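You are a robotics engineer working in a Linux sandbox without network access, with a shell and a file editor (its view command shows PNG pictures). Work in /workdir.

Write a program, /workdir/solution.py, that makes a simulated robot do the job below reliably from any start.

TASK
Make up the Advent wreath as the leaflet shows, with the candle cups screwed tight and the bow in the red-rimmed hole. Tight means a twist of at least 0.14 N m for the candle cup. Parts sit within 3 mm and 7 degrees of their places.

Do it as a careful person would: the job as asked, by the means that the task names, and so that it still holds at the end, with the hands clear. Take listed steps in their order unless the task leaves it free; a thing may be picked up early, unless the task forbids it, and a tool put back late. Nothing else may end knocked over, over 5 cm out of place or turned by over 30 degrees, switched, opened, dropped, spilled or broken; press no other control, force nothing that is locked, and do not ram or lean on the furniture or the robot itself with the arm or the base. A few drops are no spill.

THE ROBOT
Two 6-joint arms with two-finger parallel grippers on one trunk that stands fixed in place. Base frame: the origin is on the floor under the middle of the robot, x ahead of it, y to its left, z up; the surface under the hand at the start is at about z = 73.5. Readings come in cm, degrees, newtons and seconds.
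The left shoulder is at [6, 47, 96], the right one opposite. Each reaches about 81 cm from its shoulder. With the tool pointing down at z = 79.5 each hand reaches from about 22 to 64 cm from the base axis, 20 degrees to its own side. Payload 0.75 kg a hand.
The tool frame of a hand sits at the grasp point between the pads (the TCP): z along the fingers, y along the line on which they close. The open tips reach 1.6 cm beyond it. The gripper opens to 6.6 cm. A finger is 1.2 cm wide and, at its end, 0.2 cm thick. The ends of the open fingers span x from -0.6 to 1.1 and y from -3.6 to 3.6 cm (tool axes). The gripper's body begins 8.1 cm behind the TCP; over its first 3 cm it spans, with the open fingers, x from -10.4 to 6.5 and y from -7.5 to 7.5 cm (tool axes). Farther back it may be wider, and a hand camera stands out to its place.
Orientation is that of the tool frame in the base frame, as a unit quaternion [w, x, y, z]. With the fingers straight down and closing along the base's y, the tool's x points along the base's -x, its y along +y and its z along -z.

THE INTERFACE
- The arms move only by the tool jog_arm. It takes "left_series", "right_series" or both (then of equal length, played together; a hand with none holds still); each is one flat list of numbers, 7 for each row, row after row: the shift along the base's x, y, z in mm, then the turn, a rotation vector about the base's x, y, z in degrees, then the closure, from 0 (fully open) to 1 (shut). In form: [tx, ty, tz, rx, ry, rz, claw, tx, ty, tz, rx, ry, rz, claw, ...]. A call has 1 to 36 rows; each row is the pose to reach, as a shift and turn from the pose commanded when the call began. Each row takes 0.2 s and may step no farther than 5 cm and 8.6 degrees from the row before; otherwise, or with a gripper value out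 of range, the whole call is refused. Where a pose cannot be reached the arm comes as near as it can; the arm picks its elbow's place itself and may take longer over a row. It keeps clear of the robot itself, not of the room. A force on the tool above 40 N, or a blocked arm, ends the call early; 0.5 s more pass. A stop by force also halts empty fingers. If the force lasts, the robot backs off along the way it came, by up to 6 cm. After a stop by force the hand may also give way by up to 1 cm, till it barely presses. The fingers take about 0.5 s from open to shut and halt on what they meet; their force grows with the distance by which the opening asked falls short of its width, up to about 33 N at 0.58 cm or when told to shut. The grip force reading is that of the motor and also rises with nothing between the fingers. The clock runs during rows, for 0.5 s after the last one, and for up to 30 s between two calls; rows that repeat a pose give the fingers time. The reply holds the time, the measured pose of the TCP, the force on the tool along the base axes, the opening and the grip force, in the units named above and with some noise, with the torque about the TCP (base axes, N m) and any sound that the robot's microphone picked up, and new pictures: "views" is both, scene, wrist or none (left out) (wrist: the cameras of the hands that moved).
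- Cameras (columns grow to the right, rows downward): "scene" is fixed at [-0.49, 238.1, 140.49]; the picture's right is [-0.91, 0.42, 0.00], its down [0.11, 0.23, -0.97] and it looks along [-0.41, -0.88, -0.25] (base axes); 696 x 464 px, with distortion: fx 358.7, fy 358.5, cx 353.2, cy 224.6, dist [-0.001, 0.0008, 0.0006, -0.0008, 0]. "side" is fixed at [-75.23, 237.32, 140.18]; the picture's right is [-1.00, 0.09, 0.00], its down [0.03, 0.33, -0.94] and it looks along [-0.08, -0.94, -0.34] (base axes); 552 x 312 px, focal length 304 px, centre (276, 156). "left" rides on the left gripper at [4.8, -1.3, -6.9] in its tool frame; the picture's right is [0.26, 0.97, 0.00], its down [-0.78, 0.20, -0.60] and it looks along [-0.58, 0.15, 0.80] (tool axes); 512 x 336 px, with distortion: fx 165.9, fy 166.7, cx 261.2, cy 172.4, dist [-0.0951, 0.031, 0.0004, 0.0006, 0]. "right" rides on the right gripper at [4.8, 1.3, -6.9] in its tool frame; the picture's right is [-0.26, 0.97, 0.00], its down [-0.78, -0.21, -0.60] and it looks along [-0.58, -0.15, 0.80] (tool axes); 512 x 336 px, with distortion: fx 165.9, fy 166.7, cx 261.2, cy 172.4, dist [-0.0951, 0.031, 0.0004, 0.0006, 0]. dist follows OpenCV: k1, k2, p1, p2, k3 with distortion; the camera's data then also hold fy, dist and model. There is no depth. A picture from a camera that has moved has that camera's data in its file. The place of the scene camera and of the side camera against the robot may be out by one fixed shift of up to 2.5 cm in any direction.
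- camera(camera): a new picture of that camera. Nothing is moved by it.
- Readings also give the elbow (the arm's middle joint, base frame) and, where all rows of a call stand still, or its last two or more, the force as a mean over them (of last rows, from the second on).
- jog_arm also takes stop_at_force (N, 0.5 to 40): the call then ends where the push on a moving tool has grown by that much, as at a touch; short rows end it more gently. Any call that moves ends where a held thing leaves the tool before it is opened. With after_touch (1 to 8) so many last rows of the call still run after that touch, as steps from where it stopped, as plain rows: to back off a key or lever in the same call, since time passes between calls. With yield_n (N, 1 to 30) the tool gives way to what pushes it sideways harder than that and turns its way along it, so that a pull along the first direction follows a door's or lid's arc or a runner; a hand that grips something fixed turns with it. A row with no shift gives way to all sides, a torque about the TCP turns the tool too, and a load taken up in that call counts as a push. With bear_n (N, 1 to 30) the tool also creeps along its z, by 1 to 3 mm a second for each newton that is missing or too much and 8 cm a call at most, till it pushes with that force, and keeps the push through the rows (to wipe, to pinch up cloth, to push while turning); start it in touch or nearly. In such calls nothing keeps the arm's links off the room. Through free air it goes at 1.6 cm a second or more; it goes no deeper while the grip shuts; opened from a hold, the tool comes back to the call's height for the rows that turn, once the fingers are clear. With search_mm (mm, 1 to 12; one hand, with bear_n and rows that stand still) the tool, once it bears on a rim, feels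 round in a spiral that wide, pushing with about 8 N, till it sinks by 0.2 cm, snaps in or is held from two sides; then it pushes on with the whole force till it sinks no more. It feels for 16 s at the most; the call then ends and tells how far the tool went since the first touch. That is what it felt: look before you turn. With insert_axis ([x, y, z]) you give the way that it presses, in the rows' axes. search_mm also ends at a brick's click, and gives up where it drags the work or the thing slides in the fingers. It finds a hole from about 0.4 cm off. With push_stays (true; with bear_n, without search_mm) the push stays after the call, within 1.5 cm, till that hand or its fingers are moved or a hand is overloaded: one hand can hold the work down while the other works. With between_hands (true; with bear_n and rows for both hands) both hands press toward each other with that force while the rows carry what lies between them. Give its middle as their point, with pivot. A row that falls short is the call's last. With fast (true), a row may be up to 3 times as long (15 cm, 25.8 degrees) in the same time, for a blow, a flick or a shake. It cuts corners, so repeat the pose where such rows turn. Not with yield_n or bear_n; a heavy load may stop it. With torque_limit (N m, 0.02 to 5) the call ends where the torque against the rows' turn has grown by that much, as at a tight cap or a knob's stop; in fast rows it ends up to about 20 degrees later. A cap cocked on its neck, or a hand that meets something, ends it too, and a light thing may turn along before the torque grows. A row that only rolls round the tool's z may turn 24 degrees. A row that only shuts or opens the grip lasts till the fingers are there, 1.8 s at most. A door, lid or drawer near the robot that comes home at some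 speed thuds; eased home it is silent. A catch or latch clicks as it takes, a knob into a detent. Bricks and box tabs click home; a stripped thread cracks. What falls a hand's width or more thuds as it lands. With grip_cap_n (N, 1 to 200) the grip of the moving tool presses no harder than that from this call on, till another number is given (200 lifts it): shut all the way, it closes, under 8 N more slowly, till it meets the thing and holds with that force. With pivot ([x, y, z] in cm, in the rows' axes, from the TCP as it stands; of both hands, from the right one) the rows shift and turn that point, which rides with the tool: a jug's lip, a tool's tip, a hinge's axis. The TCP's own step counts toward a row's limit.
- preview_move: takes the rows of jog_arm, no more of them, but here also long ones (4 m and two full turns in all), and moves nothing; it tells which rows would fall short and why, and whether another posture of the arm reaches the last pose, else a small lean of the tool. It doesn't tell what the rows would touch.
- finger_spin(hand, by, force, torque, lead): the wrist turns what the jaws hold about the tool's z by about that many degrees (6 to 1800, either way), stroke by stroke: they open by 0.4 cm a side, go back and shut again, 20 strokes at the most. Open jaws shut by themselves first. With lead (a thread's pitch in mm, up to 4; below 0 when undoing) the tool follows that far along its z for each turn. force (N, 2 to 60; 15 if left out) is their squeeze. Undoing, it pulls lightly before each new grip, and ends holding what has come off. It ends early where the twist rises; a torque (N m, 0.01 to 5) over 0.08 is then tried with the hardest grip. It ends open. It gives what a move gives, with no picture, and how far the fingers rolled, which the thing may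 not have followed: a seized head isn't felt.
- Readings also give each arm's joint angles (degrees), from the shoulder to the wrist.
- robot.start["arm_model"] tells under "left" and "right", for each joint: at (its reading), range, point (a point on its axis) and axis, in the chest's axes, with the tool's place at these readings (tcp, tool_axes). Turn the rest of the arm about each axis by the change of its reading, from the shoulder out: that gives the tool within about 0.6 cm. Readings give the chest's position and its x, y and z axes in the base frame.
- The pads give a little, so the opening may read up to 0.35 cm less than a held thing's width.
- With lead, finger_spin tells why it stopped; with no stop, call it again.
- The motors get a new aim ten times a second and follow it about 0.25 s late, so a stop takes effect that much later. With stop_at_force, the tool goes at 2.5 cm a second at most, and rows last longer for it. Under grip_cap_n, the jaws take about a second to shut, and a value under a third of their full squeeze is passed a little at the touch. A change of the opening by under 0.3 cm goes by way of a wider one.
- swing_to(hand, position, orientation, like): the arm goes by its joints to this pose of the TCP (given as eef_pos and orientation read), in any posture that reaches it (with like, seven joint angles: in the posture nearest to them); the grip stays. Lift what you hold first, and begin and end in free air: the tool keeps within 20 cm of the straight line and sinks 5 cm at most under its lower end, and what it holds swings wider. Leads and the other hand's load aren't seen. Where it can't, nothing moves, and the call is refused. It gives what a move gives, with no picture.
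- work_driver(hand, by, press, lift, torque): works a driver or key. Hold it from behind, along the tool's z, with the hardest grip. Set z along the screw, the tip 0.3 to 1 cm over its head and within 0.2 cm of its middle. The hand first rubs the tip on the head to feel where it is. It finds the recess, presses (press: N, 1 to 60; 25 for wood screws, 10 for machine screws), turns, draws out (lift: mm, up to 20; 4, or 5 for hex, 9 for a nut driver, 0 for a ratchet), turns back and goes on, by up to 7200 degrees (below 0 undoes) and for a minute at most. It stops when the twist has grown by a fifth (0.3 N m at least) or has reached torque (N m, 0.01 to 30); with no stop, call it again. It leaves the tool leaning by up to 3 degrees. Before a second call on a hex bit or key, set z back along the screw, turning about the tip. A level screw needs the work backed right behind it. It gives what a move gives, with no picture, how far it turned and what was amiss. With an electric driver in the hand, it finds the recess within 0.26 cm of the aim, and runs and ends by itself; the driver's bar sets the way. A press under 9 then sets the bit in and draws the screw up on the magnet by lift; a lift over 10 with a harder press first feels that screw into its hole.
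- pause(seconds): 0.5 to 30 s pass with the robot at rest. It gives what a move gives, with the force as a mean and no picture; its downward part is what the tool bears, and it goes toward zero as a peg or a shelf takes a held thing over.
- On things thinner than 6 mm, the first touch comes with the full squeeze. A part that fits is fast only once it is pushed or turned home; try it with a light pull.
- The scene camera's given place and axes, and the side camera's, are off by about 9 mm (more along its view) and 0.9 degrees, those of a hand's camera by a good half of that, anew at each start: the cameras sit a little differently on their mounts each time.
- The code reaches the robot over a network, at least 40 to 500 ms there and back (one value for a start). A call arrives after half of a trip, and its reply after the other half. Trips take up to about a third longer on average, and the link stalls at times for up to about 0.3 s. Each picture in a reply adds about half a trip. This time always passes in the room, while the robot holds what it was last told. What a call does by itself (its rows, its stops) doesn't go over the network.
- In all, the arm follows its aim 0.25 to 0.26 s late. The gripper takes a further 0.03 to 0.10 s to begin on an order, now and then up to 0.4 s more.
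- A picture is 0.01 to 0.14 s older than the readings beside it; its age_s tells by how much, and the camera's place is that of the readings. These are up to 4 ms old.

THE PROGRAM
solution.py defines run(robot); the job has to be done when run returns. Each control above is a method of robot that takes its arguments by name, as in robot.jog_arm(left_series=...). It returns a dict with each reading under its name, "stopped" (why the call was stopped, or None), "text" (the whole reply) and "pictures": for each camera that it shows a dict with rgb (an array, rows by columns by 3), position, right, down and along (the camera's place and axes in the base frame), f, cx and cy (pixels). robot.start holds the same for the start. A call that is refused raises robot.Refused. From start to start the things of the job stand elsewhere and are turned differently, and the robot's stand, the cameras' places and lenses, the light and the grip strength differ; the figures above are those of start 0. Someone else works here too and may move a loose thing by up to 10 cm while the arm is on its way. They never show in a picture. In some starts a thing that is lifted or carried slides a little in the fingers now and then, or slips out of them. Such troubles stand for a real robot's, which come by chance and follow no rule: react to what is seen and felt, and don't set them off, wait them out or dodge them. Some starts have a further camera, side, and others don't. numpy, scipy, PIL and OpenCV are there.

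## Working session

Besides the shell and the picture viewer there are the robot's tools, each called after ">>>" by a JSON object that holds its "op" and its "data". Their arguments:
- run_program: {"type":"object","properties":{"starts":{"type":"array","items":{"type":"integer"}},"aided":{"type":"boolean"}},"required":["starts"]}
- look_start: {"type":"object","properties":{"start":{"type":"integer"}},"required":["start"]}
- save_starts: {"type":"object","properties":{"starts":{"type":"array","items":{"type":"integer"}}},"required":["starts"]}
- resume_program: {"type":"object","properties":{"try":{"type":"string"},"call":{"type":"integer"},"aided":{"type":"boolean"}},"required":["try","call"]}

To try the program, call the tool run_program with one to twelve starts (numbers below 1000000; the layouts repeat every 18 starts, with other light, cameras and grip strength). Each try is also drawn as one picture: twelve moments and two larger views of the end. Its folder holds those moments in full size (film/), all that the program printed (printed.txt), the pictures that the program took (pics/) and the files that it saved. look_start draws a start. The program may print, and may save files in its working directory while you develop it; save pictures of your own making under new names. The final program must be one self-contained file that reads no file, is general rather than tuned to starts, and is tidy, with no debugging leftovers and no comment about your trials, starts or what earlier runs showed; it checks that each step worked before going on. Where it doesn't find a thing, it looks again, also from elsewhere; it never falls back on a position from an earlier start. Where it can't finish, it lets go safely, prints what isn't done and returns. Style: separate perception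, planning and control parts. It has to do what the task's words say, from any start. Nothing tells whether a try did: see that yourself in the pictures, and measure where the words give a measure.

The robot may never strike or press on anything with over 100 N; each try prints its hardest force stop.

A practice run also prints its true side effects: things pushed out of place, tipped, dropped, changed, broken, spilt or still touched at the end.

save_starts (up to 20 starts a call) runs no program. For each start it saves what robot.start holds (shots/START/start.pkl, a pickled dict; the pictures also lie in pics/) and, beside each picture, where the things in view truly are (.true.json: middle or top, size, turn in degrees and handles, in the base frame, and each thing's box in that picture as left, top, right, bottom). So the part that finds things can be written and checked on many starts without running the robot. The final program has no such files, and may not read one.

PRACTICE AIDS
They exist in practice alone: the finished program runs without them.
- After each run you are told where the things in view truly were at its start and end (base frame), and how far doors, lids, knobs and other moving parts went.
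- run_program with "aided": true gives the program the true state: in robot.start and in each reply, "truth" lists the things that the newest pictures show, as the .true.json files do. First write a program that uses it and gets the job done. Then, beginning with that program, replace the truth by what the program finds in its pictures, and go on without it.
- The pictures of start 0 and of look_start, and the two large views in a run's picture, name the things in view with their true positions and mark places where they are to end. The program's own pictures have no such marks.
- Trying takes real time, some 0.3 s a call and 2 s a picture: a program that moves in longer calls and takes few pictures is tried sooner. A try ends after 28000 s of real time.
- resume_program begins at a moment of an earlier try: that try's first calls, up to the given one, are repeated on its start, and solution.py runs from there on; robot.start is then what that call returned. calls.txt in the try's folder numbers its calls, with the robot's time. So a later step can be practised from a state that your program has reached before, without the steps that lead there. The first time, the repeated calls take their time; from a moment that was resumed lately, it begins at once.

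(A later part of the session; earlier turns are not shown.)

```bash
cd /workdir; cat src/10_geometry.py src/20_shapes.py
```

```text
import collections
import copy
import functools
import itertools

import cv2
import numpy as np
from scipy import ndimage
from scipy.sparse.csgraph import dijkstra
from scipy.spatial.distance import cdist
from scipy.spatial.transform import Rotation

# Lengths are in cm and angles in degrees throughout.

# ======================================================================
# Geometry
# ======================================================================

SIDES = ("left", "right")
UP = np.array([0.0, 0.0, 1.0])
RAD = np.pi / 180


def other(side):
    return "right" if side == "left" else "left"


def norm(v):
    return np.linalg.norm(v, axis=-1)


def unit(v):
    v = np.asarray(v, float)
    return v / np.maximum(norm(v), 1e-12)[..., None]


def turn(vector):
    """Rotation matrix of a rotation vector."""
    return cv2.Rodrigues(np.asarray(vector, float) * RAD)[0]


def turn_vector(matrix):
    return Rotation.from_matrix(matrix).as_rotvec() / RAD


def angle_between(a, b):
    return np.arccos(np.clip(np.sum(unit(a) * unit(b), axis=-1), -1, 1)) / RAD


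def heading(azimuth):
    angle = np.asarray(azimuth, float) * RAD
    return np.stack([np.cos(angle), np.sin(angle), np.zeros_like(angle)], axis=-1)


def azimuth_of(v):
    return np.arctan2(v[..., 1], v[..., 0]) / RAD


def wrap(angle):
    return (angle + 180) % 360 - 180


def skew(v):
    return np.array([[0, -v[2], v[1]], [v[2], 0, -v[0]], [-v[1], v[0], 0]])


def about(axis, angle):
    """Rotation matrices about the x, y or z axis (0, 1, 2) for any number of angles."""
    angle = np.asarray(angle, float) * RAD
    i, j = (axis + 1) % 3, (axis + 2) % 3
    matrix = np.zeros(angle.shape + (3, 3))
    matrix[..., axis, axis] = 1
    matrix[..., i, i] = matrix[..., j, j] = np.cos(angle)
    matrix[..., j, i] = np.sin(angle)
    matrix[..., i, j] = -matrix[..., j, i]
    return matrix


def about_y(angle):
    return about(1, angle)


def about_z(angle):
    return about(2, angle)


def tool_axes(azimuth, lean=0.0):
    """Fingers down, leaning towards the azimuth; the camera sits behind them and looks that way."""
    return about_z(azimuth) @ about_y(180 - lean)


def frame(axis, beside=None):
    """Axes with z along a given axis and y as near to a second direction as can be."""
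    if beside is None:
        beside = np.where(np.abs(axis[..., 2:]) < 0.9, np.cross(UP, axis), [0.0, 1.0, 0.0])
    x = unit(np.cross(beside, axis))
    return np.stack([x, np.cross(axis, x), axis + 0 * x], axis=-1)


def basis(axis):
    """Two unit vectors square to an axis and to each other."""
    return frame(axis).T[:2]


def apply(matrices, vectors):
    return np.einsum("...ij,...j->...i", matrices, vectors)


def signed_distance(solid):
    """From the edge of a solid on a grid, in cells; below zero inside it."""
    if not solid.any() or solid.all():
        return np.float32(np.where(solid, -200, 200))
    return np.float32(ndimage.distance_transform_edt(~solid) - ndimage.distance_transform_edt(solid))


def corner_distance(a, b):
    """From a solid between two square faces, given the distances from each."""
    return np.hypot(np.maximum(a, 0), np.maximum(b, 0)) + np.minimum(np.maximum(a, b), 0)


class Kinematics:
    """One arm: base yaw, shoulder, elbow and a spherical wrist."""

    MOVING = [0, 1, 3, 4, 5, 6]
    UPPER = np.array([5.955, 0.0, 30.0])
    FORE = 30.0
    HAND = 19.975

    def __init__(self, start, side):
        model = start["arm_model"][side]
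        self.shoulder = np.round(np.add(start["chest position"], model["point"][1]), 1)
        self.sense = np.sign(model["axis"][0][2])
        self.limits = np.array(model["range"], float)[self.MOVING]

    def chain(self, q):
        """Tool place and axes, and a point and the axis of each joint, for any number of postures."""
        base = about_z(self.sense * q[..., 0])
        upper = base @ about_y(q[..., 1])
        fore = upper @ about_y(q[..., 2])
        rolled = fore @ about_z(self.sense * q[..., 3])
        axes = rolled @ about_y(q[..., 4]) @ about_z(self.sense * q[..., 5])
        elbow = self.shoulder + upper @ self.UPPER
        wrist = elbow + fore[..., 2] * self.FORE
        shoulder = np.broadcast_to(self.shoulder, elbow.shape)
        points = np.stack([shoulder, shoulder, elbow, wrist, wrist, wrist], axis=-2)
        spins = np.stack([self.sense * base[..., 2], base[..., 1], base[..., 1], self.sense * fore[..., 2],
                          rolled[..., 1], self.sense * axes[..., 2]], axis=-2)
        return wrist + axes[..., 2] * self.HAND, axes, points, spins

    def forward(self, q):
        return self.chain(q)[:2]

    def solutions(self, places, axes):
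        """Elbow-up joint angles for many poses, with the wrist bent either way; NaN out of reach."""
        reach = places - axes[..., 2] * self.HAND - self.shoulder
        out, span, upper = np.hypot(reach[..., 0], reach[..., 1]), norm(reach), norm(self.UPPER)
        cosine = (span ** 2 - upper ** 2 - self.FORE ** 2) / (2 * upper * self.FORE)
        bend = np.arccos(np.where(np.abs(cosine) <= 1, cosine, np.nan))
        crook = np.arctan2(self.UPPER[0], self.UPPER[2])
        lead = np.arctan2(self.FORE * np.sin(bend), upper + self.FORE * cosine)
        yaw = azimuth_of(reach)
        shoulder = (np.arctan2(out, reach[..., 2]) - lead - crook) / RAD
        elbow = (bend + crook) / RAD
        m = np.swapaxes(about_z(yaw) @ about_y(shoulder + elbow), -1, -2) @ axes
        pitch = np.arccos(np.clip(m[..., 2, 2], -1, 1)) / RAD
        roll = self.sense * np.arctan2(m[..., 1, 2], m[..., 0, 2]) / RAD
        spin = self.sense * np.arctan2(m[..., 2, 1], -m[..., 2, 0]) / RAD
        return np.array([np.stack([self.sense * yaw, shoulder, elbow, wrap(roll + half), sign * pitch,
                                   wrap(spin + half)], axis=-1) for half, sign in ((0, 1), (180, -1))])

    def inverse(self, place, axes, near=None):
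        """The joint angles nearest to given ones, else those with the least forearm roll; None out of reach."""
        both = self.solutions(np.asarray(place, float), axes)
        if np.isnan(both).any():
            return None
        if near is None:
            return both[np.argmin(np.abs(both[:, 3]) + 1e3 * ~self.allows(both))]
        steps = wrap(both - near)
        return near + steps[np.argmin(norm(steps))]

    def allows(self, q, margin=4.0):
        return np.all((q > self.limits[:, 0] + margin) & (q < self.limits[:, 1] - margin), axis=-1)

    def load(self, q):
        """Rough torque (N m) of the arm's own weight on the shoulder and the elbow."""
        _, axes, points, spins = self.chain(q)
        elbow, wrist = points[2], points[3]
        weights = np.array([8.0, 7.2, 6.6])
        centres = np.array([0.3 * self.shoulder + 0.7 * elbow, 0.38 * elbow + 0.62 * wrist,
                            wrist + 9 * axes[:, 2]])
        outward = np.cross(spins[1], UP)
        return np.array([weights @ ((centres - self.shoulder) @ outward),
                         weights[1:] @ ((centres[1:] - elbow) @ outward)]) / 100


class View:
    """A hand camera's picture together with the joint readings it was taken at."""

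    def __init__(self, picture, side, joints, gap):
        self.rgb, self.side, self.joints, self.gap = picture["rgb"], side, joints, gap
        self.focal = np.array([picture["f"], picture.get("fy", picture["f"])])
        self.centre = np.array([picture["cx"], picture["cy"]])
        self.dist = np.array(picture.get("dist", np.zeros(5)), float)
        self.height, self.width = self.rgb.shape[:2]
        self.place = np.array(picture["position"], float)
        self.axes = Rotation.from_matrix(
            np.array([picture["right"], picture["down"], picture["along"]]).T).as_matrix()
        self.tool = None

    def project(self, points):
        """Pixels of points; those behind the camera land far outside the picture."""
        local = (np.asarray(points, float) - self.place) @ self.axes
        flat = local[..., :2] / np.maximum(local[..., 2:], 1e-3)
        x, y = flat[..., 0], flat[..., 1]
        k1, k2, p1, p2, k3 = self.dist
        r2 = np.minimum(x * x + y * y, 4.0)
        scale = 1 + r2 * (k1 + r2 * (k2 + r2 * k3))
        bent = np.stack([x * scale + 2 * p1 * x * y + p2 * (r2 + 2 * x * x),
                         y * scale + 2 * p2 * x * y + p1 * (r2 + 2 * y * y)], axis=-1)
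        return bent * self.focal + self.centre

    def flatten(self, pixels):
        """Undistorted coordinates on the plane one unit ahead of the camera."""
        matrix = np.array([[self.focal[0], 0, self.centre[0]], [0, self.focal[1], self.centre[1]], [0, 0, 1]])
        pixels = np.asarray(pixels, float)
        flat = cv2.undistortPointsIter(pixels.reshape(-1, 1, 2), matrix, self.dist, None, None, (3, 30, 1e-6))
        return flat.reshape(pixels.shape)

    def rays(self, pixels):
        flat = self.flatten(pixels)
        return unit(np.concatenate([flat, np.ones_like(flat[..., :1])], axis=-1)) @ self.axes.T

    def on_level(self, pixels, z):
        rays = self.rays(pixels)
        return self.place + rays * ((z - self.place[2]) / np.minimum(rays[..., 2:], -1e-3))

    def inside(self, pixels, margin=0):
        x, y = pixels[..., 0], pixels[..., 1]
        return (x >= margin) & (x <= self.width - 1 - margin) & (y >= margin) & (y <= self.height - 1 - margin)


# ======================================================================
# Models of the parts and of the hand
# ======================================================================

MATERIALS = ("red", "gold", "cone", "wood", "wax", "purple", "pink", "rack", "grey", "green", "bare")


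def dome(middle, radius, angles):
    return [(middle + radius * np.sin(angle * RAD), radius * np.cos(angle * RAD)) for angle in angles]


class Shape:
    """A solid of revolution: convex pieces of (height, radius), stacked from the end that goes into the wreath."""

    SLANTS = 60

    def __init__(self, middle, pieces, spacing=0.3, shank=2.3):
        self.middle, self.spacing, self.shank = middle, spacing, shank
        self.materials = [MATERIALS.index(material) for material, _ in pieces]
        self.profiles = [np.array(profile, float) - [middle, 0] for _, profile in pieces]
        self.profile = np.vstack(self.profiles)
        self.width = self.profile[:, 1].max()
        self.top = self.profile[:, 0].max()
        # The two ends of a long shape are seen from different slants.
        self.stations = (0.5 - middle, self.top - 1) if self.top > 5 else (0,)

    def radius(self, height):
        """Radius at heights counted from the middle."""
        return np.max([np.interp(height, *profile.T, left=0, right=0) for profile in self.profiles], axis=0)

    def depth(self, axes):
        """How far the lowest point lies under the middle."""
        rise = axes[..., 2:]
        return np.max(self.profile[:, 1] * np.sqrt(1 - np.minimum(rise ** 2, 1)) - self.profile[:, 0] * rise, axis=-1)

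    def silhouette(self, slant):
        """Visible outline seen from a slant to the axis: rows of point, normal, piece and length."""
        frame = np.array([[-np.cos(slant), 0, np.sin(slant)], [0, 1, 0]])
        ways = heading(np.arange(1.5, 360, 3))[:, :2]
        normals = ways @ frame
        outward = unit(normals[:, :2])
        reaches = [np.c_[normals[:, 2], norm(normals[:, :2])] @ profile.T for profile in self.profiles]
        rows = []
        for piece, (profile, reach) in enumerate(zip(self.profiles, reaches)):
            height, radius = profile[reach.argmax(axis=1)].T
            corners = np.c_[outward * radius[:, None], height]
            corners = np.vstack([corners, corners[:1]])
            run = np.r_[0, np.cumsum(norm(np.diff(corners @ frame.T, axis=0)) + 1e-9)]
            count = int(run[-1] / (self.spacing * (0.6 if radius.max() < 0.6 else 1))) + 1
            stations = (np.arange(count) + 0.5) * run[-1] / count
            points, ahead, behind = (np.transpose([np.interp(stations + lead, run, column, period=run[-1])
                                                   for column in corners.T]) for lead in (0, 0.08, -0.08))
            normal = unit((ahead - behind) @ frame.T)[:, ::-1] * [1, -1] @ frame
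            seen = np.ones(count, bool)
            for neighbour, (its_profile, its_reach) in enumerate(zip(self.profiles, reaches)):
                if neighbour != piece:
                    covers = (points @ normals.T < its_reach.max(axis=1) + 0.04).all(axis=1)
                    hides = (neighbour > piece) == (slant < np.pi / 2) or abs(slant - np.pi / 2) < 0.2
                    joins = norm(points[:, :2]) < np.interp(points[:, 2], *its_profile.T, left=0, right=0)
                    seen &= ~(covers & (hides or self.materials[neighbour] == self.materials[piece]) | joins)
            rows.append(np.c_[points, normal, np.full(count, piece), np.full(count, run[-1] / count)][seen])
        return np.vstack(rows)

    def outlines(self):
        """Silhouettes for all slants, padded with rows of no length."""
        found = [self.silhouette((step + 0.5) * np.pi / self.SLANTS) for step in range(self.SLANTS)]
        table = np.zeros((self.SLANTS, max(map(len, found)), 8), np.float32)
        for step, rows in enumerate(found):
            table[step, :len(rows)] = rows
        return table

    def field(self):
        """Distance from the surface over height and radius, in cells of half a millimetre."""
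        return 0.05 * signed_distance(np.arange(0, 12, 0.05) < self.radius(np.arange(-12, 12, 0.05))[:, None])


STEM = ("wood", [(0, 0.05), (0.22, 0.285), (2.4, 0.285)])
CAP = ("gold", [(2.2, 0.48), (2.9, 0.48)])
BALL = dome(4.22, 1.6, range(-90, 91, 6))
CANDLE = [(0, 0.88), (0.5, 1.05), (11.7, 1.05), (12.9, 0.25)]
SHAPES = {
    "cup": Shape(2.3, [("gold", [(0, 1.0), (0.95, 1.0)]), ("gold", [(0.87, 1.88), (1.05, 1.9)]),
                       ("gold", [(1.0, 1.32), (3.3, 1.32)])], shank=-1),
    "bow": Shape(3.2, [STEM, ("red", [(2.2, 1.6), (2.5, 2.5), (3.1, 2.68), (3.9, 2.35), (4.7, 1.55), (5.15, 0.6)])],
                 0.4),
    "cone": Shape(3.5, [STEM, ("cone", [(2.2, 0.6), (2.5, 1.15), (2.9, 1.43), (3.5, 1.53), (4.2, 1.43), (5.0, 1.18),
                                        (5.8, 0.82), (6.35, 0.42)])]),
    "gold": Shape(4.22, [STEM, CAP, ("gold", BALL)]),
    "red": Shape(4.22, [STEM, CAP, ("red", BALL)]),
    "purple": Shape(6.5, [("wax", CANDLE)], 0.4),
    "pink": Shape(6.5, [("wax", CANDLE)], 0.4),
    "hole": Shape(0, [("bare", [(-0.02, 0.65), (0, 0.65)])], 0.15, -1),
    "disc": Shape(0, [("bare", [(-0.02, 0.9), (0, 0.9)])], 0.18, -1),
}
BAUBLES = ("gold", "red")
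PICKS = ("bow", "cone") + BAUBLES
CANDLES = ("purple", "pink")


class Part:
    """A part's kind, the place of its middle, and its axis, which points away from its foot."""

    def __init__(self, kind, centre, axis, quality=1.0):
        self.kind, self.shape, self.quality = kind, SHAPES[kind], quality
        self.centre, self.axis = np.array(centre, float), unit(axis)

    @property
    def foot(self):
        return self.centre - self.shape.middle * self.axis

    @property
    def tilt(self):
        return angle_between(self.axis, UP)

    def moved(self, place, axes):
        """The same part, taken from a frame's own axes into the frame's surroundings."""
        return Part(self.kind, place + axes @ self.centre, axes @ self.axis, self.quality)

    def within(self, place, axes):
        return self.moved(-axes.T @ place, axes.T)

    def distance(self, points):
        """From the part's surface, for points within 12 cm of it."""
        offset = points - self.centre
        height = offset @ self.axis
        radius = np.sqrt(np.maximum(np.sum(offset * offset, axis=-1) - height ** 2, 0))
        field = self.shape.field
        return field[np.clip((height + 12.025) / 0.05, 0, len(field) - 1).astype(int),
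                     np.minimum(radius / 0.05 + 0.5, field.shape[1] - 1).astype(int)]

    def spheres(self):
        """Centres and radii of spheres that stand in for the part."""
        heights = np.linspace(0.3 - self.shape.middle, self.shape.top - 0.5, 7)
        return self.centre + heights[:, None] * self.axis, self.shape.radius(heights)

    def hull(self, margin=0.0):
        """Points round each convex piece of the part."""
        circle = heading(np.arange(0, 360, 30))[:, :2] @ basis(self.axis)
        return [np.vstack([self.centre + (height + sign * margin) * self.axis + (radius + margin) * circle
                           for height, radius in profile for sign in (1, -1)]) for profile in self.shape.profiles]


def standing(kind, foot):
    return Part(kind, foot + SHAPES[kind].middle * UP, UP)


def finger_section(z):
    """A finger's extent along the tool's x, and its thickness, at a level along the tool's z."""
    return (np.interp(z, [-6.3, 1.5], [-3.3, -0.6]), np.interp(z, [-7.3, -3.8, 1.5], [2.3, 2.8, 1.05]),
            np.interp(z, [-5.1, 1.5], [2.7, 0.2]))


def finger_corners(gap, sign):
    z = np.linspace(-7.3, 1.5, 12)
    low, high, thickness = finger_section(z)
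    return np.vstack([np.c_[x, sign * (gap / 2 + share * thickness), z] for x in (low, high) for share in (0, 1)])


@functools.cache
def hand_spheres(gap):
    """Centres (tool frame) and radii of spheres that enclose the hand, with more room far from the tips."""
    rows = [(-0.5, y, -9.4, 3.2) for y in (-5.6, -1.9, 1.9, 5.6)] + [(0, 0, z, 4.2) for z in (-13, -16.5, -20)]
    rows += [(x, y, z, 3.1) for x, z in ((-8.2, -10.3), (-6.5, -12)) for y in (-0.8, 0.8)]
    rows += [(5, y, -7.7, 2.1) for y in (-1.2, 1.2)]
    for z in (1.4, 0.8, 0, -1, -2.2, -3.6, -5.3):
        low, high, thickness = finger_section(z)
        for x in np.linspace(low + thickness / 2, high - thickness / 2, 3):
            rows += [(x, sign * (gap + thickness) / 2, z, thickness / 2 + 0.06 * (1.5 - z)) for sign in (1, -1)]
    rows = np.array(rows, float)
    return rows[:, :3], rows[:, 3]
```

```bash
cd /workdir; cat src/30_calibration.py src/45_world.py
```

```text
# ======================================================================
# Perception: the wreath, and the arms' true geometry measured against it
# ======================================================================

RING = 12.0
# Each site of the wreath: its bearing from the back as the leaflet draws it, and its mark.
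SITES = [(180, "red"), (135, "stud"), (112, "hole"), (90, "hole"), (68, "hole"), (45, "stud"), (12, "hole"),
         (-12, "hole"), (-45, "stud"), (-68, "hole"), (-90, "hole"), (-112, "hole"), (-135, "stud")]
BEARINGS = np.array([bearing for bearing, _ in SITES], float)


def green_mask(rgb):
    r, g, b = np.moveaxis(rgb.astype(np.float32), -1, 0)
    return (g > 1.1 * r + 2) & (g > 1.05 * b)


def find_marks(view):
    """Rims and washers: bright patches enclosed by green. Returns (pixel, kind) pairs."""
    image = view.rgb.astype(np.float32)
    labels, _ = ndimage.label(~ndimage.binary_closing(green_mask(view.rgb)))
    marks = []
    for index, box in enumerate(ndimage.find_objects(labels), 1):
        rows, columns = box
        if min(rows.start, columns.start) < 3 or rows.stop > view.height - 3 or columns.stop > view.width - 3:
            continue
        box = np.s_[rows.start - 2:rows.stop + 2, columns.start - 2:columns.stop + 2]
        patch, blob = image[box], labels[box] == index
        if not 14 <= blob.sum() <= 2500:
            continue
        pixels = patch[blob]
        bright = pixels[pixels[:, 0] >= np.percentile(pixels[:, 0], 80)].mean(axis=0)
        if bright[0] < 90:
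            continue
        kind = "red" if bright[0] > 1.6 * bright[1] else "hole" if bright[0] > 1.18 * bright[2] else "stud"
        level = patch[..., 0] - (0.5 * patch[..., 1] if kind == "red" else 0)
        fine = cv2.resize(level * ndimage.binary_dilation(blob), None, fx=4, fy=4, interpolation=cv2.INTER_CUBIC)
        points = np.argwhere(fine > 0.6 * np.percentile(level[blob], 85))[:, ::-1]
        if len(points) < 50:
            continue
        outline = (cv2.convexHull(points.astype(np.int32))[:, 0] + 0.5) / 4 - 0.5
        marks.append((outline + [box[1].start, box[0].start], kind))
    return marks


def mark_centre(view, outline):
    """The pixel of a level disc's true centre, and the disc's widths along its two axes."""
    flat = view.on_level(outline, view.place[2] - 10)[:, :2] - view.place[:2]
    moments = cv2.moments(flat.astype(np.float32))
    area = max(moments["m00"], 1e-9)
    centre = np.array([moments["m10"], moments["m01"]]) / area
    spread = np.linalg.eigvalsh([[moments["mu20"], moments["mu11"]], [moments["mu11"], moments["mu02"]]]) / area
    return view.project(view.place + np.append(centre, -10)), 4 * np.sqrt(np.maximum(spread, 0)) / 10


class Calibration:
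    """Joint zero errors, camera mounts and the wreath's pose, fitted to the marks seen so far."""

    WREATH = slice(0, 4)
    PER_ARM = 14
    ARM_SPREAD = np.r_[2, 2, 2, 5, 2, 2, 0.1, 0.2, [0.5] * 3, [0.5] * 3]
    JOINT_NOISE = 0.1
    PIXEL_NOISE = 0.2

    def __init__(self, kinematics, table_z):
        self.kinematics = kinematics
        self.mounts = {}
        self.sightings = []
        self.found = False
        self.prior = np.zeros(4 + 2 * self.PER_ARM)
        self.prior[2] = table_z + 3.95
        self.spread = np.r_[50, 50, 0.12, 90, self.ARM_SPREAD, self.ARM_SPREAD]
        self.values = self.prior.copy()
        self.information = np.diag(self.spread ** -2.0)

    def first(self, side):
        return 4 + self.PER_ARM * SIDES.index(side)

    def joint_error(self, side, q):
        """What the true joint angles have more than the readings."""
        own = self.values[self.first(side):]
        error = own[:6].copy()
        error[1:3] += own[6:8] * self.kinematics[side].load(q)
        return error

    def mount(self, side):
        own = self.values[self.first(side):]
        place, axes = self.mounts[side]
        return place + own[8:11], turn(own[11:14]) @ axes

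    def sites(self):
        x, y, z, yaw = self.values[self.WREATH]
        return np.array([x, y, z]) + RING * np.array([heading(bearing + yaw) for bearing in BEARINGS])

    def locate(self, view, slack=0.0):
        """Give a view the camera's and the tool's true pose."""
        q = view.joints + self.joint_error(view.side, view.joints) + slack
        view.tool = place, axes = self.kinematics[view.side].forward(q)
        offset, tilt = self.mount(view.side)
        view.place, view.axes = place + axes @ offset, axes @ tilt
        return view

    def adopt(self, view):
        """Take the nominal mount from the first view of a hand and sharpen the joint readings of each."""
        arm = self.kinematics[view.side]
        place, axes = arm.forward(view.joints)
        offset, tilt = self.mounts.setdefault(view.side, (axes.T @ (view.place - place), axes.T @ view.axes))
        axes = view.axes @ tilt.T
        sharper = arm.inverse(view.place - axes @ offset, axes, view.joints)
        if sharper is not None and np.abs(sharper - view.joints).max() < 0.15:
            view.joints = (view.joints + sharper) / 2
        return self.locate(view)

    def linearise(self, view, points):
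        """Flat picture coordinates of points and their change with joints, own parameters and the points."""
        arm = self.kinematics[view.side]
        _, axes, pivots, spins = arm.chain(view.joints + self.joint_error(view.side, view.joints))
        self.locate(view)
        local = (points - view.place) @ view.axes
        flat = local[:, :2] / local[:, 2:]
        by_local = np.concatenate([np.tile(np.eye(2), (len(points), 1, 1)), -flat[:, :, None]], axis=2)
        by_point = by_local / local[:, 2, None, None] @ view.axes.T
        by_joint = -by_point @ np.cross(spins, points[:, None] - pivots).transpose(0, 2, 1) * RAD
        by_tilt = by_point @ np.array([skew(v) for v in points - view.place]) @ axes * RAD
        by_own = np.concatenate([by_joint, by_joint[..., 1:3] * arm.load(view.joints), -by_point @ axes, by_tilt], 2)
        return flat, by_joint, by_own, by_point

    def equations(self, view, indices, seen):
        """Residuals in pixels of one view's marks, their Jacobian and that by the joints alone."""
        sites = self.sites()[indices]
        flat, by_joint, by_own, by_point = self.linearise(view, sites)
        jacobian = np.zeros((len(indices), 2, len(self.values)))
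        jacobian[..., :3] = by_point
        jacobian[..., 3] = np.einsum("nij,nj->ni", by_point, np.cross(UP, sites - self.values[:3])) * RAD
        jacobian[..., self.first(view.side):self.first(view.side) + self.PER_ARM] = by_own
        focal = view.focal[0]
        return (focal * (seen - flat).ravel(), focal * jacobian.reshape(-1, len(self.values)),
                focal * by_joint.reshape(-1, 6))

    def weigh(self, residual, by_joint):
        """Weights that allow for each view's own small joint slack and for stray marks."""
        noise = np.full(len(residual), self.PIXEL_NOISE)
        shared = self.JOINT_NOISE ** 2 * by_joint @ by_joint.T
        for _ in range(3):
            weight = np.linalg.inv(np.diag(noise ** 2) + shared)
            left = noise ** 2 * (weight @ residual)
            noise = self.PIXEL_NOISE * np.sqrt(1 + (left / (2 * self.PIXEL_NOISE)) ** 2)
        return weight

    def solve(self, rounds=2):
        for step in range(rounds):
            information = np.diag(self.spread ** -2.0)
            pull = information @ (self.prior - self.values)
            for view, indices, seen in self.sightings:
                residual, jacobian, by_joint = self.equations(view, indices, seen)
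                settled = step >= rounds - 2
                weight = self.weigh(residual * settled, by_joint)
                if settled:
                    weight /= max(1.0, residual @ weight @ residual / (4 * len(residual)))
                information += jacobian.T @ weight @ jacobian
                pull += jacobian.T @ weight @ residual
            self.values += np.linalg.solve(information, pull)
            self.information = information

    def recognise(self, view, pixels, kinds):
        """Match marks to sites by their pattern alone. Returns site index -> mark index."""
        flat = view.flatten(pixels)
        level = view.on_level(pixels, self.values[2])[:, :2] @ [1, 1j]
        ring = RING * np.exp(1j * BEARINGS * RAD)
        alike = np.array([[kind == mark or {kind, mark} == {"stud", "hole"} for _, mark in SITES] for kind in kinds])
        same = np.array([[kind == mark for _, mark in SITES] for kind in kinds])
        guesses = []
        for a, b in itertools.combinations(range(len(level)), 2):
            if abs(level[a] - level[b]) < 8:
                continue
            for i, j in itertools.product(np.flatnonzero(same[a]), np.flatnonzero(same[b])):
                gain = (level[a] - level[b]) / (ring[i] - ring[j]) if i != j else 0
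                centre = level[a] - gain * ring[i]
                if not 0.8 < abs(gain) < 1.25:
                    continue
                if self.found and (abs(wrap(np.angle(gain) / RAD - self.values[3])) > 15
                                   or abs(centre - self.values[:2] @ [1, 1j]) > 8):
                    continue
                apart = np.abs(level[:, None] - centre - gain * ring) + 9 * ~alike + 0.8 * ~same
                guesses.append((np.minimum(apart.min(axis=1), 2).sum(), apart))
        model = np.c_[ring.real, ring.imag, np.zeros(len(ring))]
        best = {}
        for _, apart in sorted(guesses, key=lambda guess: guess[0])[:12]:
            pairs = {site: mark for mark, site in enumerate(apart.argmin(axis=1))
                     if apart[mark, site] < 2 and apart[:, site].argmin() == mark}
            while len(pairs) >= max(6, len(best) + 1):
                points, seen = model[list(pairs)], flat[list(pairs.values())]
                _, spin, shift = cv2.solvePnP(points, seen, np.eye(3), None, flags=cv2.SOLVEPNP_SQPNP)
                error = norm(cv2.projectPoints(points, spin, shift, np.eye(3), None)[0][:, 0] - seen) * view.focal[0]
                if error.max() < 1.0:
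                    best = pairs
                    break
                pairs.pop(list(pairs)[error.argmax()])
        return best

    def observe(self, view, bare=range(len(SITES))):
        """Use the marks in a view; bare lists the sites that nothing covers yet. Returns how many were used."""
        pixels, kinds = [], []
        for outline, kind in find_marks(view):
            pixel, widths = mark_centre(view, outline)
            widths = widths * (view.place[2] - self.values[2])
            if 0.9 < widths[0] and widths[1] < min(2.9, 1.2 * widths[0] + 0.1):
                pixels.append(pixel)
                kinds.append(kind)
        if not pixels:
            return 0
        pixels = np.array(pixels)
        trained = sum(seen.side == view.side for seen, _, _ in self.sightings) >= 5
        if trained:
            apart = norm(view.on_level(pixels, self.values[2])[:, None] - self.sites())
            pairs = {site: apart[:, site].argmin() for site in bare if apart[:, site].min() < 0.9}
        else:
            pairs = self.recognise(view, pixels, kinds) if len(pixels) >= 6 else {}
        if not pairs or not self.found and 0 not in pairs:
            return 0
        indices, pixels = list(pairs), pixels[list(pairs.values())]
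        if not self.found:
            level = view.on_level(pixels, self.values[2])[:, :2] @ [1, 1j]
            ring = RING * np.exp(1j * BEARINGS[indices] * RAD)
            yaw = np.angle(np.vdot(ring - ring.mean(), level - level.mean()))
            centre = level.mean() - ring.mean() * np.exp(1j * yaw)
            self.values[[0, 1, 3]] = self.prior[[0, 1, 3]] = centre.real, centre.imag, yaw / RAD
            self.found = True
        self.sightings.append((view, indices, view.flatten(pixels)))
        self.solve(2 if trained else 5)
        residual, _, by_joint = self.equations(*self.sightings[-1])
        self.locate(view, self.JOINT_NOISE ** 2 * by_joint.T @ self.weigh(residual, by_joint) @ residual)
        return len(indices)


# ======================================================================
# Perception: what stands where
# ======================================================================

class World:
    """The wreath, the parts and the fixed things round them, as distances for the planner."""

    CELL = 0.25
    BOARD, RACK, RIM = 0.9, 2.5, 3.0
    CUP_SEAT = 0.05
    LEAFLET_DEPTH, LEAFLET_HEIGHT = 22.0, 27.0
    TRUNK_FRONT, TRUNK_TOP = 16.5, 89.0
    TABLE_DEPTH, TABLE_WIDTH = 46.0, 68.0

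    def __init__(self, calibration):
        self.centre, self.yaw = calibration.values[:3].copy(), calibration.values[3]
        self.board = self.centre[2] - self.RIM
        self.area = np.array([[self.TRUNK_FRONT + 2, self.centre[1] - 66], [self.centre[0] + 38, self.centre[1] + 62]])
        self.cells = np.stack(np.meshgrid(*(np.arange(low, high, self.CELL) for low, high in self.area.T),
                                          indexing="ij"), axis=-1)
        self.to_board = np.full(self.cells.shape[:2], -1, np.float32)
        self.to_rack = self.to_board + 50
        self.leaflet = self.centre[0] + RING + 4, self.centre[1] - 22, self.centre[1] + 22
        self.corner = self.centre[:2] + [self.TABLE_DEPTH, -self.TABLE_WIDTH]
        self.headroom = 14.0
        self.loose, self.seated = [], {}

    def site(self, index):
        return self.centre + RING * heading(BEARINGS[index] + self.yaw)

    def mark(self, index):
        return standing("hole" if SITES[index][1] == "hole" else "disc", self.site(index))

    def seat(self, index, kind):
        """Where a part belongs."""
        height = -2.2 if kind in PICKS else self.CUP_SEAT + (1.1 if kind in CANDLES else 0)
        return standing(kind, self.site(index) + height * UP)

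    def topmost(self, index):
        return self.seat(index, self.seated[index][-1]) if self.seated.get(index) else self.mark(index)

    def parts(self, but=None):
        seated = [self.seat(index, kind) for index, kinds in self.seated.items() for kind in kinds]
        return [part for part in self.loose if part is not but] + seated

    def on_wreath(self, point):
        return abs(norm((point - self.centre)[:2]) - RING) < 3.5

    def plain_board(self, point):
        """Whether the board is known to lie all round under a point."""
        return not self.on_wreath(point) and self.beside(point[None], self.to_board)[0] < -4

    def sits(self, part, index):
        """Whether a part is in its place; a cup may have yet to be screwed down."""
        offset = part.centre - self.seat(index, part.kind).centre
        return norm(offset[:2]) < 0.5 and offset[2] < (1.2 if part.kind == "cup" else 0.4) and part.tilt < 10

    def level(self, height):
        return np.concatenate([self.cells, np.full(self.cells.shape[:2] + (1,), self.board + height)], axis=-1)

    def map_leaflet(self, views):
        """The leaflet is the pale thing that stands on the board behind the wreath."""
        (grey,), _ = consensus(views, self.level(0), ["grey"])
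        x, y = self.cells[:, 0, 0], self.cells[0, :, 1]
        rows = np.flatnonzero((grey[:, np.abs(y - self.centre[1]) < 10].mean(axis=1) > 0.4) & (x > self.centre[0] + RING))
        if len(rows):
            pale = (grey[rows[0]:rows[0] + 8].mean(axis=0) > 0.3) & (np.abs(y - self.centre[1]) < 30)
            labels, _ = ndimage.label(ndimage.binary_closing(pale, iterations=12))
            span = y[labels == np.bincount(labels[labels > 0], minlength=1).argmax()]
            self.leaflet = x[rows[0]] - 1.0, span.min() - 0.5, span.max() + 0.5

    def map_ground(self, views):
        """Where the board ends and where the racks stand."""
        views = without(views, self.loose, 0.15)
        (grey,), weight = consensus(views, self.level(0), ["grey"])
        weight = np.minimum(weight, 1)
        table = ndimage.gaussian_filter(grey * weight, 4) > 0.55 * ndimage.gaussian_filter(weight, 4) + 1e-3
        self.to_board = self.CELL * signed_distance(~table)
        (rack,), weight = consensus(views, self.level(self.RACK - 0.2), ["rack"])
        rack = ndimage.binary_opening(ndimage.binary_closing((rack > 0.55) & (weight > 0.5), iterations=3), iterations=2)
        self.to_rack = self.CELL * signed_distance(rack)
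        self.headroom = 0.0

    def beside(self, points, to_edge):
        """How far points lie beside the edge of something mapped; below zero over it."""
        inside = np.all((points[:, :2] > self.area[0]) & (points[:, :2] < self.area[1] - self.CELL), axis=1)
        return np.where(inside, sample(to_edge, (points[:, 1::-1] - self.area[0, ::-1]) / self.CELL), 50)

    def slab_distance(self, points, to_edge, top):
        return corner_distance(self.beside(points, to_edge), points[:, 2] - top)

    def fixed_distance(self, points):
        """To the leaflet, the wreath, the robot's trunk, the walls and the spool in their corner."""
        x, y, z = points.T
        front, right, left = self.leaflet
        half, height = self.LEAFLET_DEPTH / 2, self.LEAFLET_HEIGHT
        slope = (np.abs(x - front - half) * height + (z - self.board - height) * half) / np.hypot(half, height)
        leaflet = corner_distance(slope, np.maximum(right - y, y - left))
        out = np.maximum(np.abs(np.hypot(x - self.centre[0], y - self.centre[1]) - RING) - 1.2, 0)
        wreath = np.hypot(out, np.maximum(z - self.centre[2] + 1.7, 0)) - 1.7
        trunk = np.maximum(x - self.TRUNK_FRONT, z - self.TRUNK_TOP)
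        back, side = self.corner[0] - x, y - self.corner[1]
        spool = np.maximum(np.hypot(back - 9, side - 9) - 7.5, z - self.board - 8)
        return np.min([leaflet, wreath, trunk, back, side, spool], axis=0)

    def distance(self, points, without=(), give=0.0):
        """To the nearest thing, leaving out some loose parts and letting the others yield by a give."""
        nearest = np.minimum(self.fixed_distance(points), points[:, 2] - self.board - self.headroom + self.BOARD)
        low = np.flatnonzero(points[:, 2] < self.board + 23)
        points, least = points[low], nearest[low]
        if len(low):
            least = np.minimum(least, self.slab_distance(points, self.to_board, self.board))
            least = np.minimum(least, self.slab_distance(points, self.to_rack, self.board + self.RACK))
        for part in self.parts():
            if part not in without:
                reach = part.shape.middle + 5
                near = np.flatnonzero((np.abs(points[:, 0] - part.centre[0]) < reach)
                                      & (np.abs(points[:, 1] - part.centre[1]) < reach))
                yields = give if part in self.loose and part.kind not in CANDLES else 0
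                least[near] = np.minimum(least[near], part.distance(points[near]) + yields)
        nearest[low] = least
        return nearest
```

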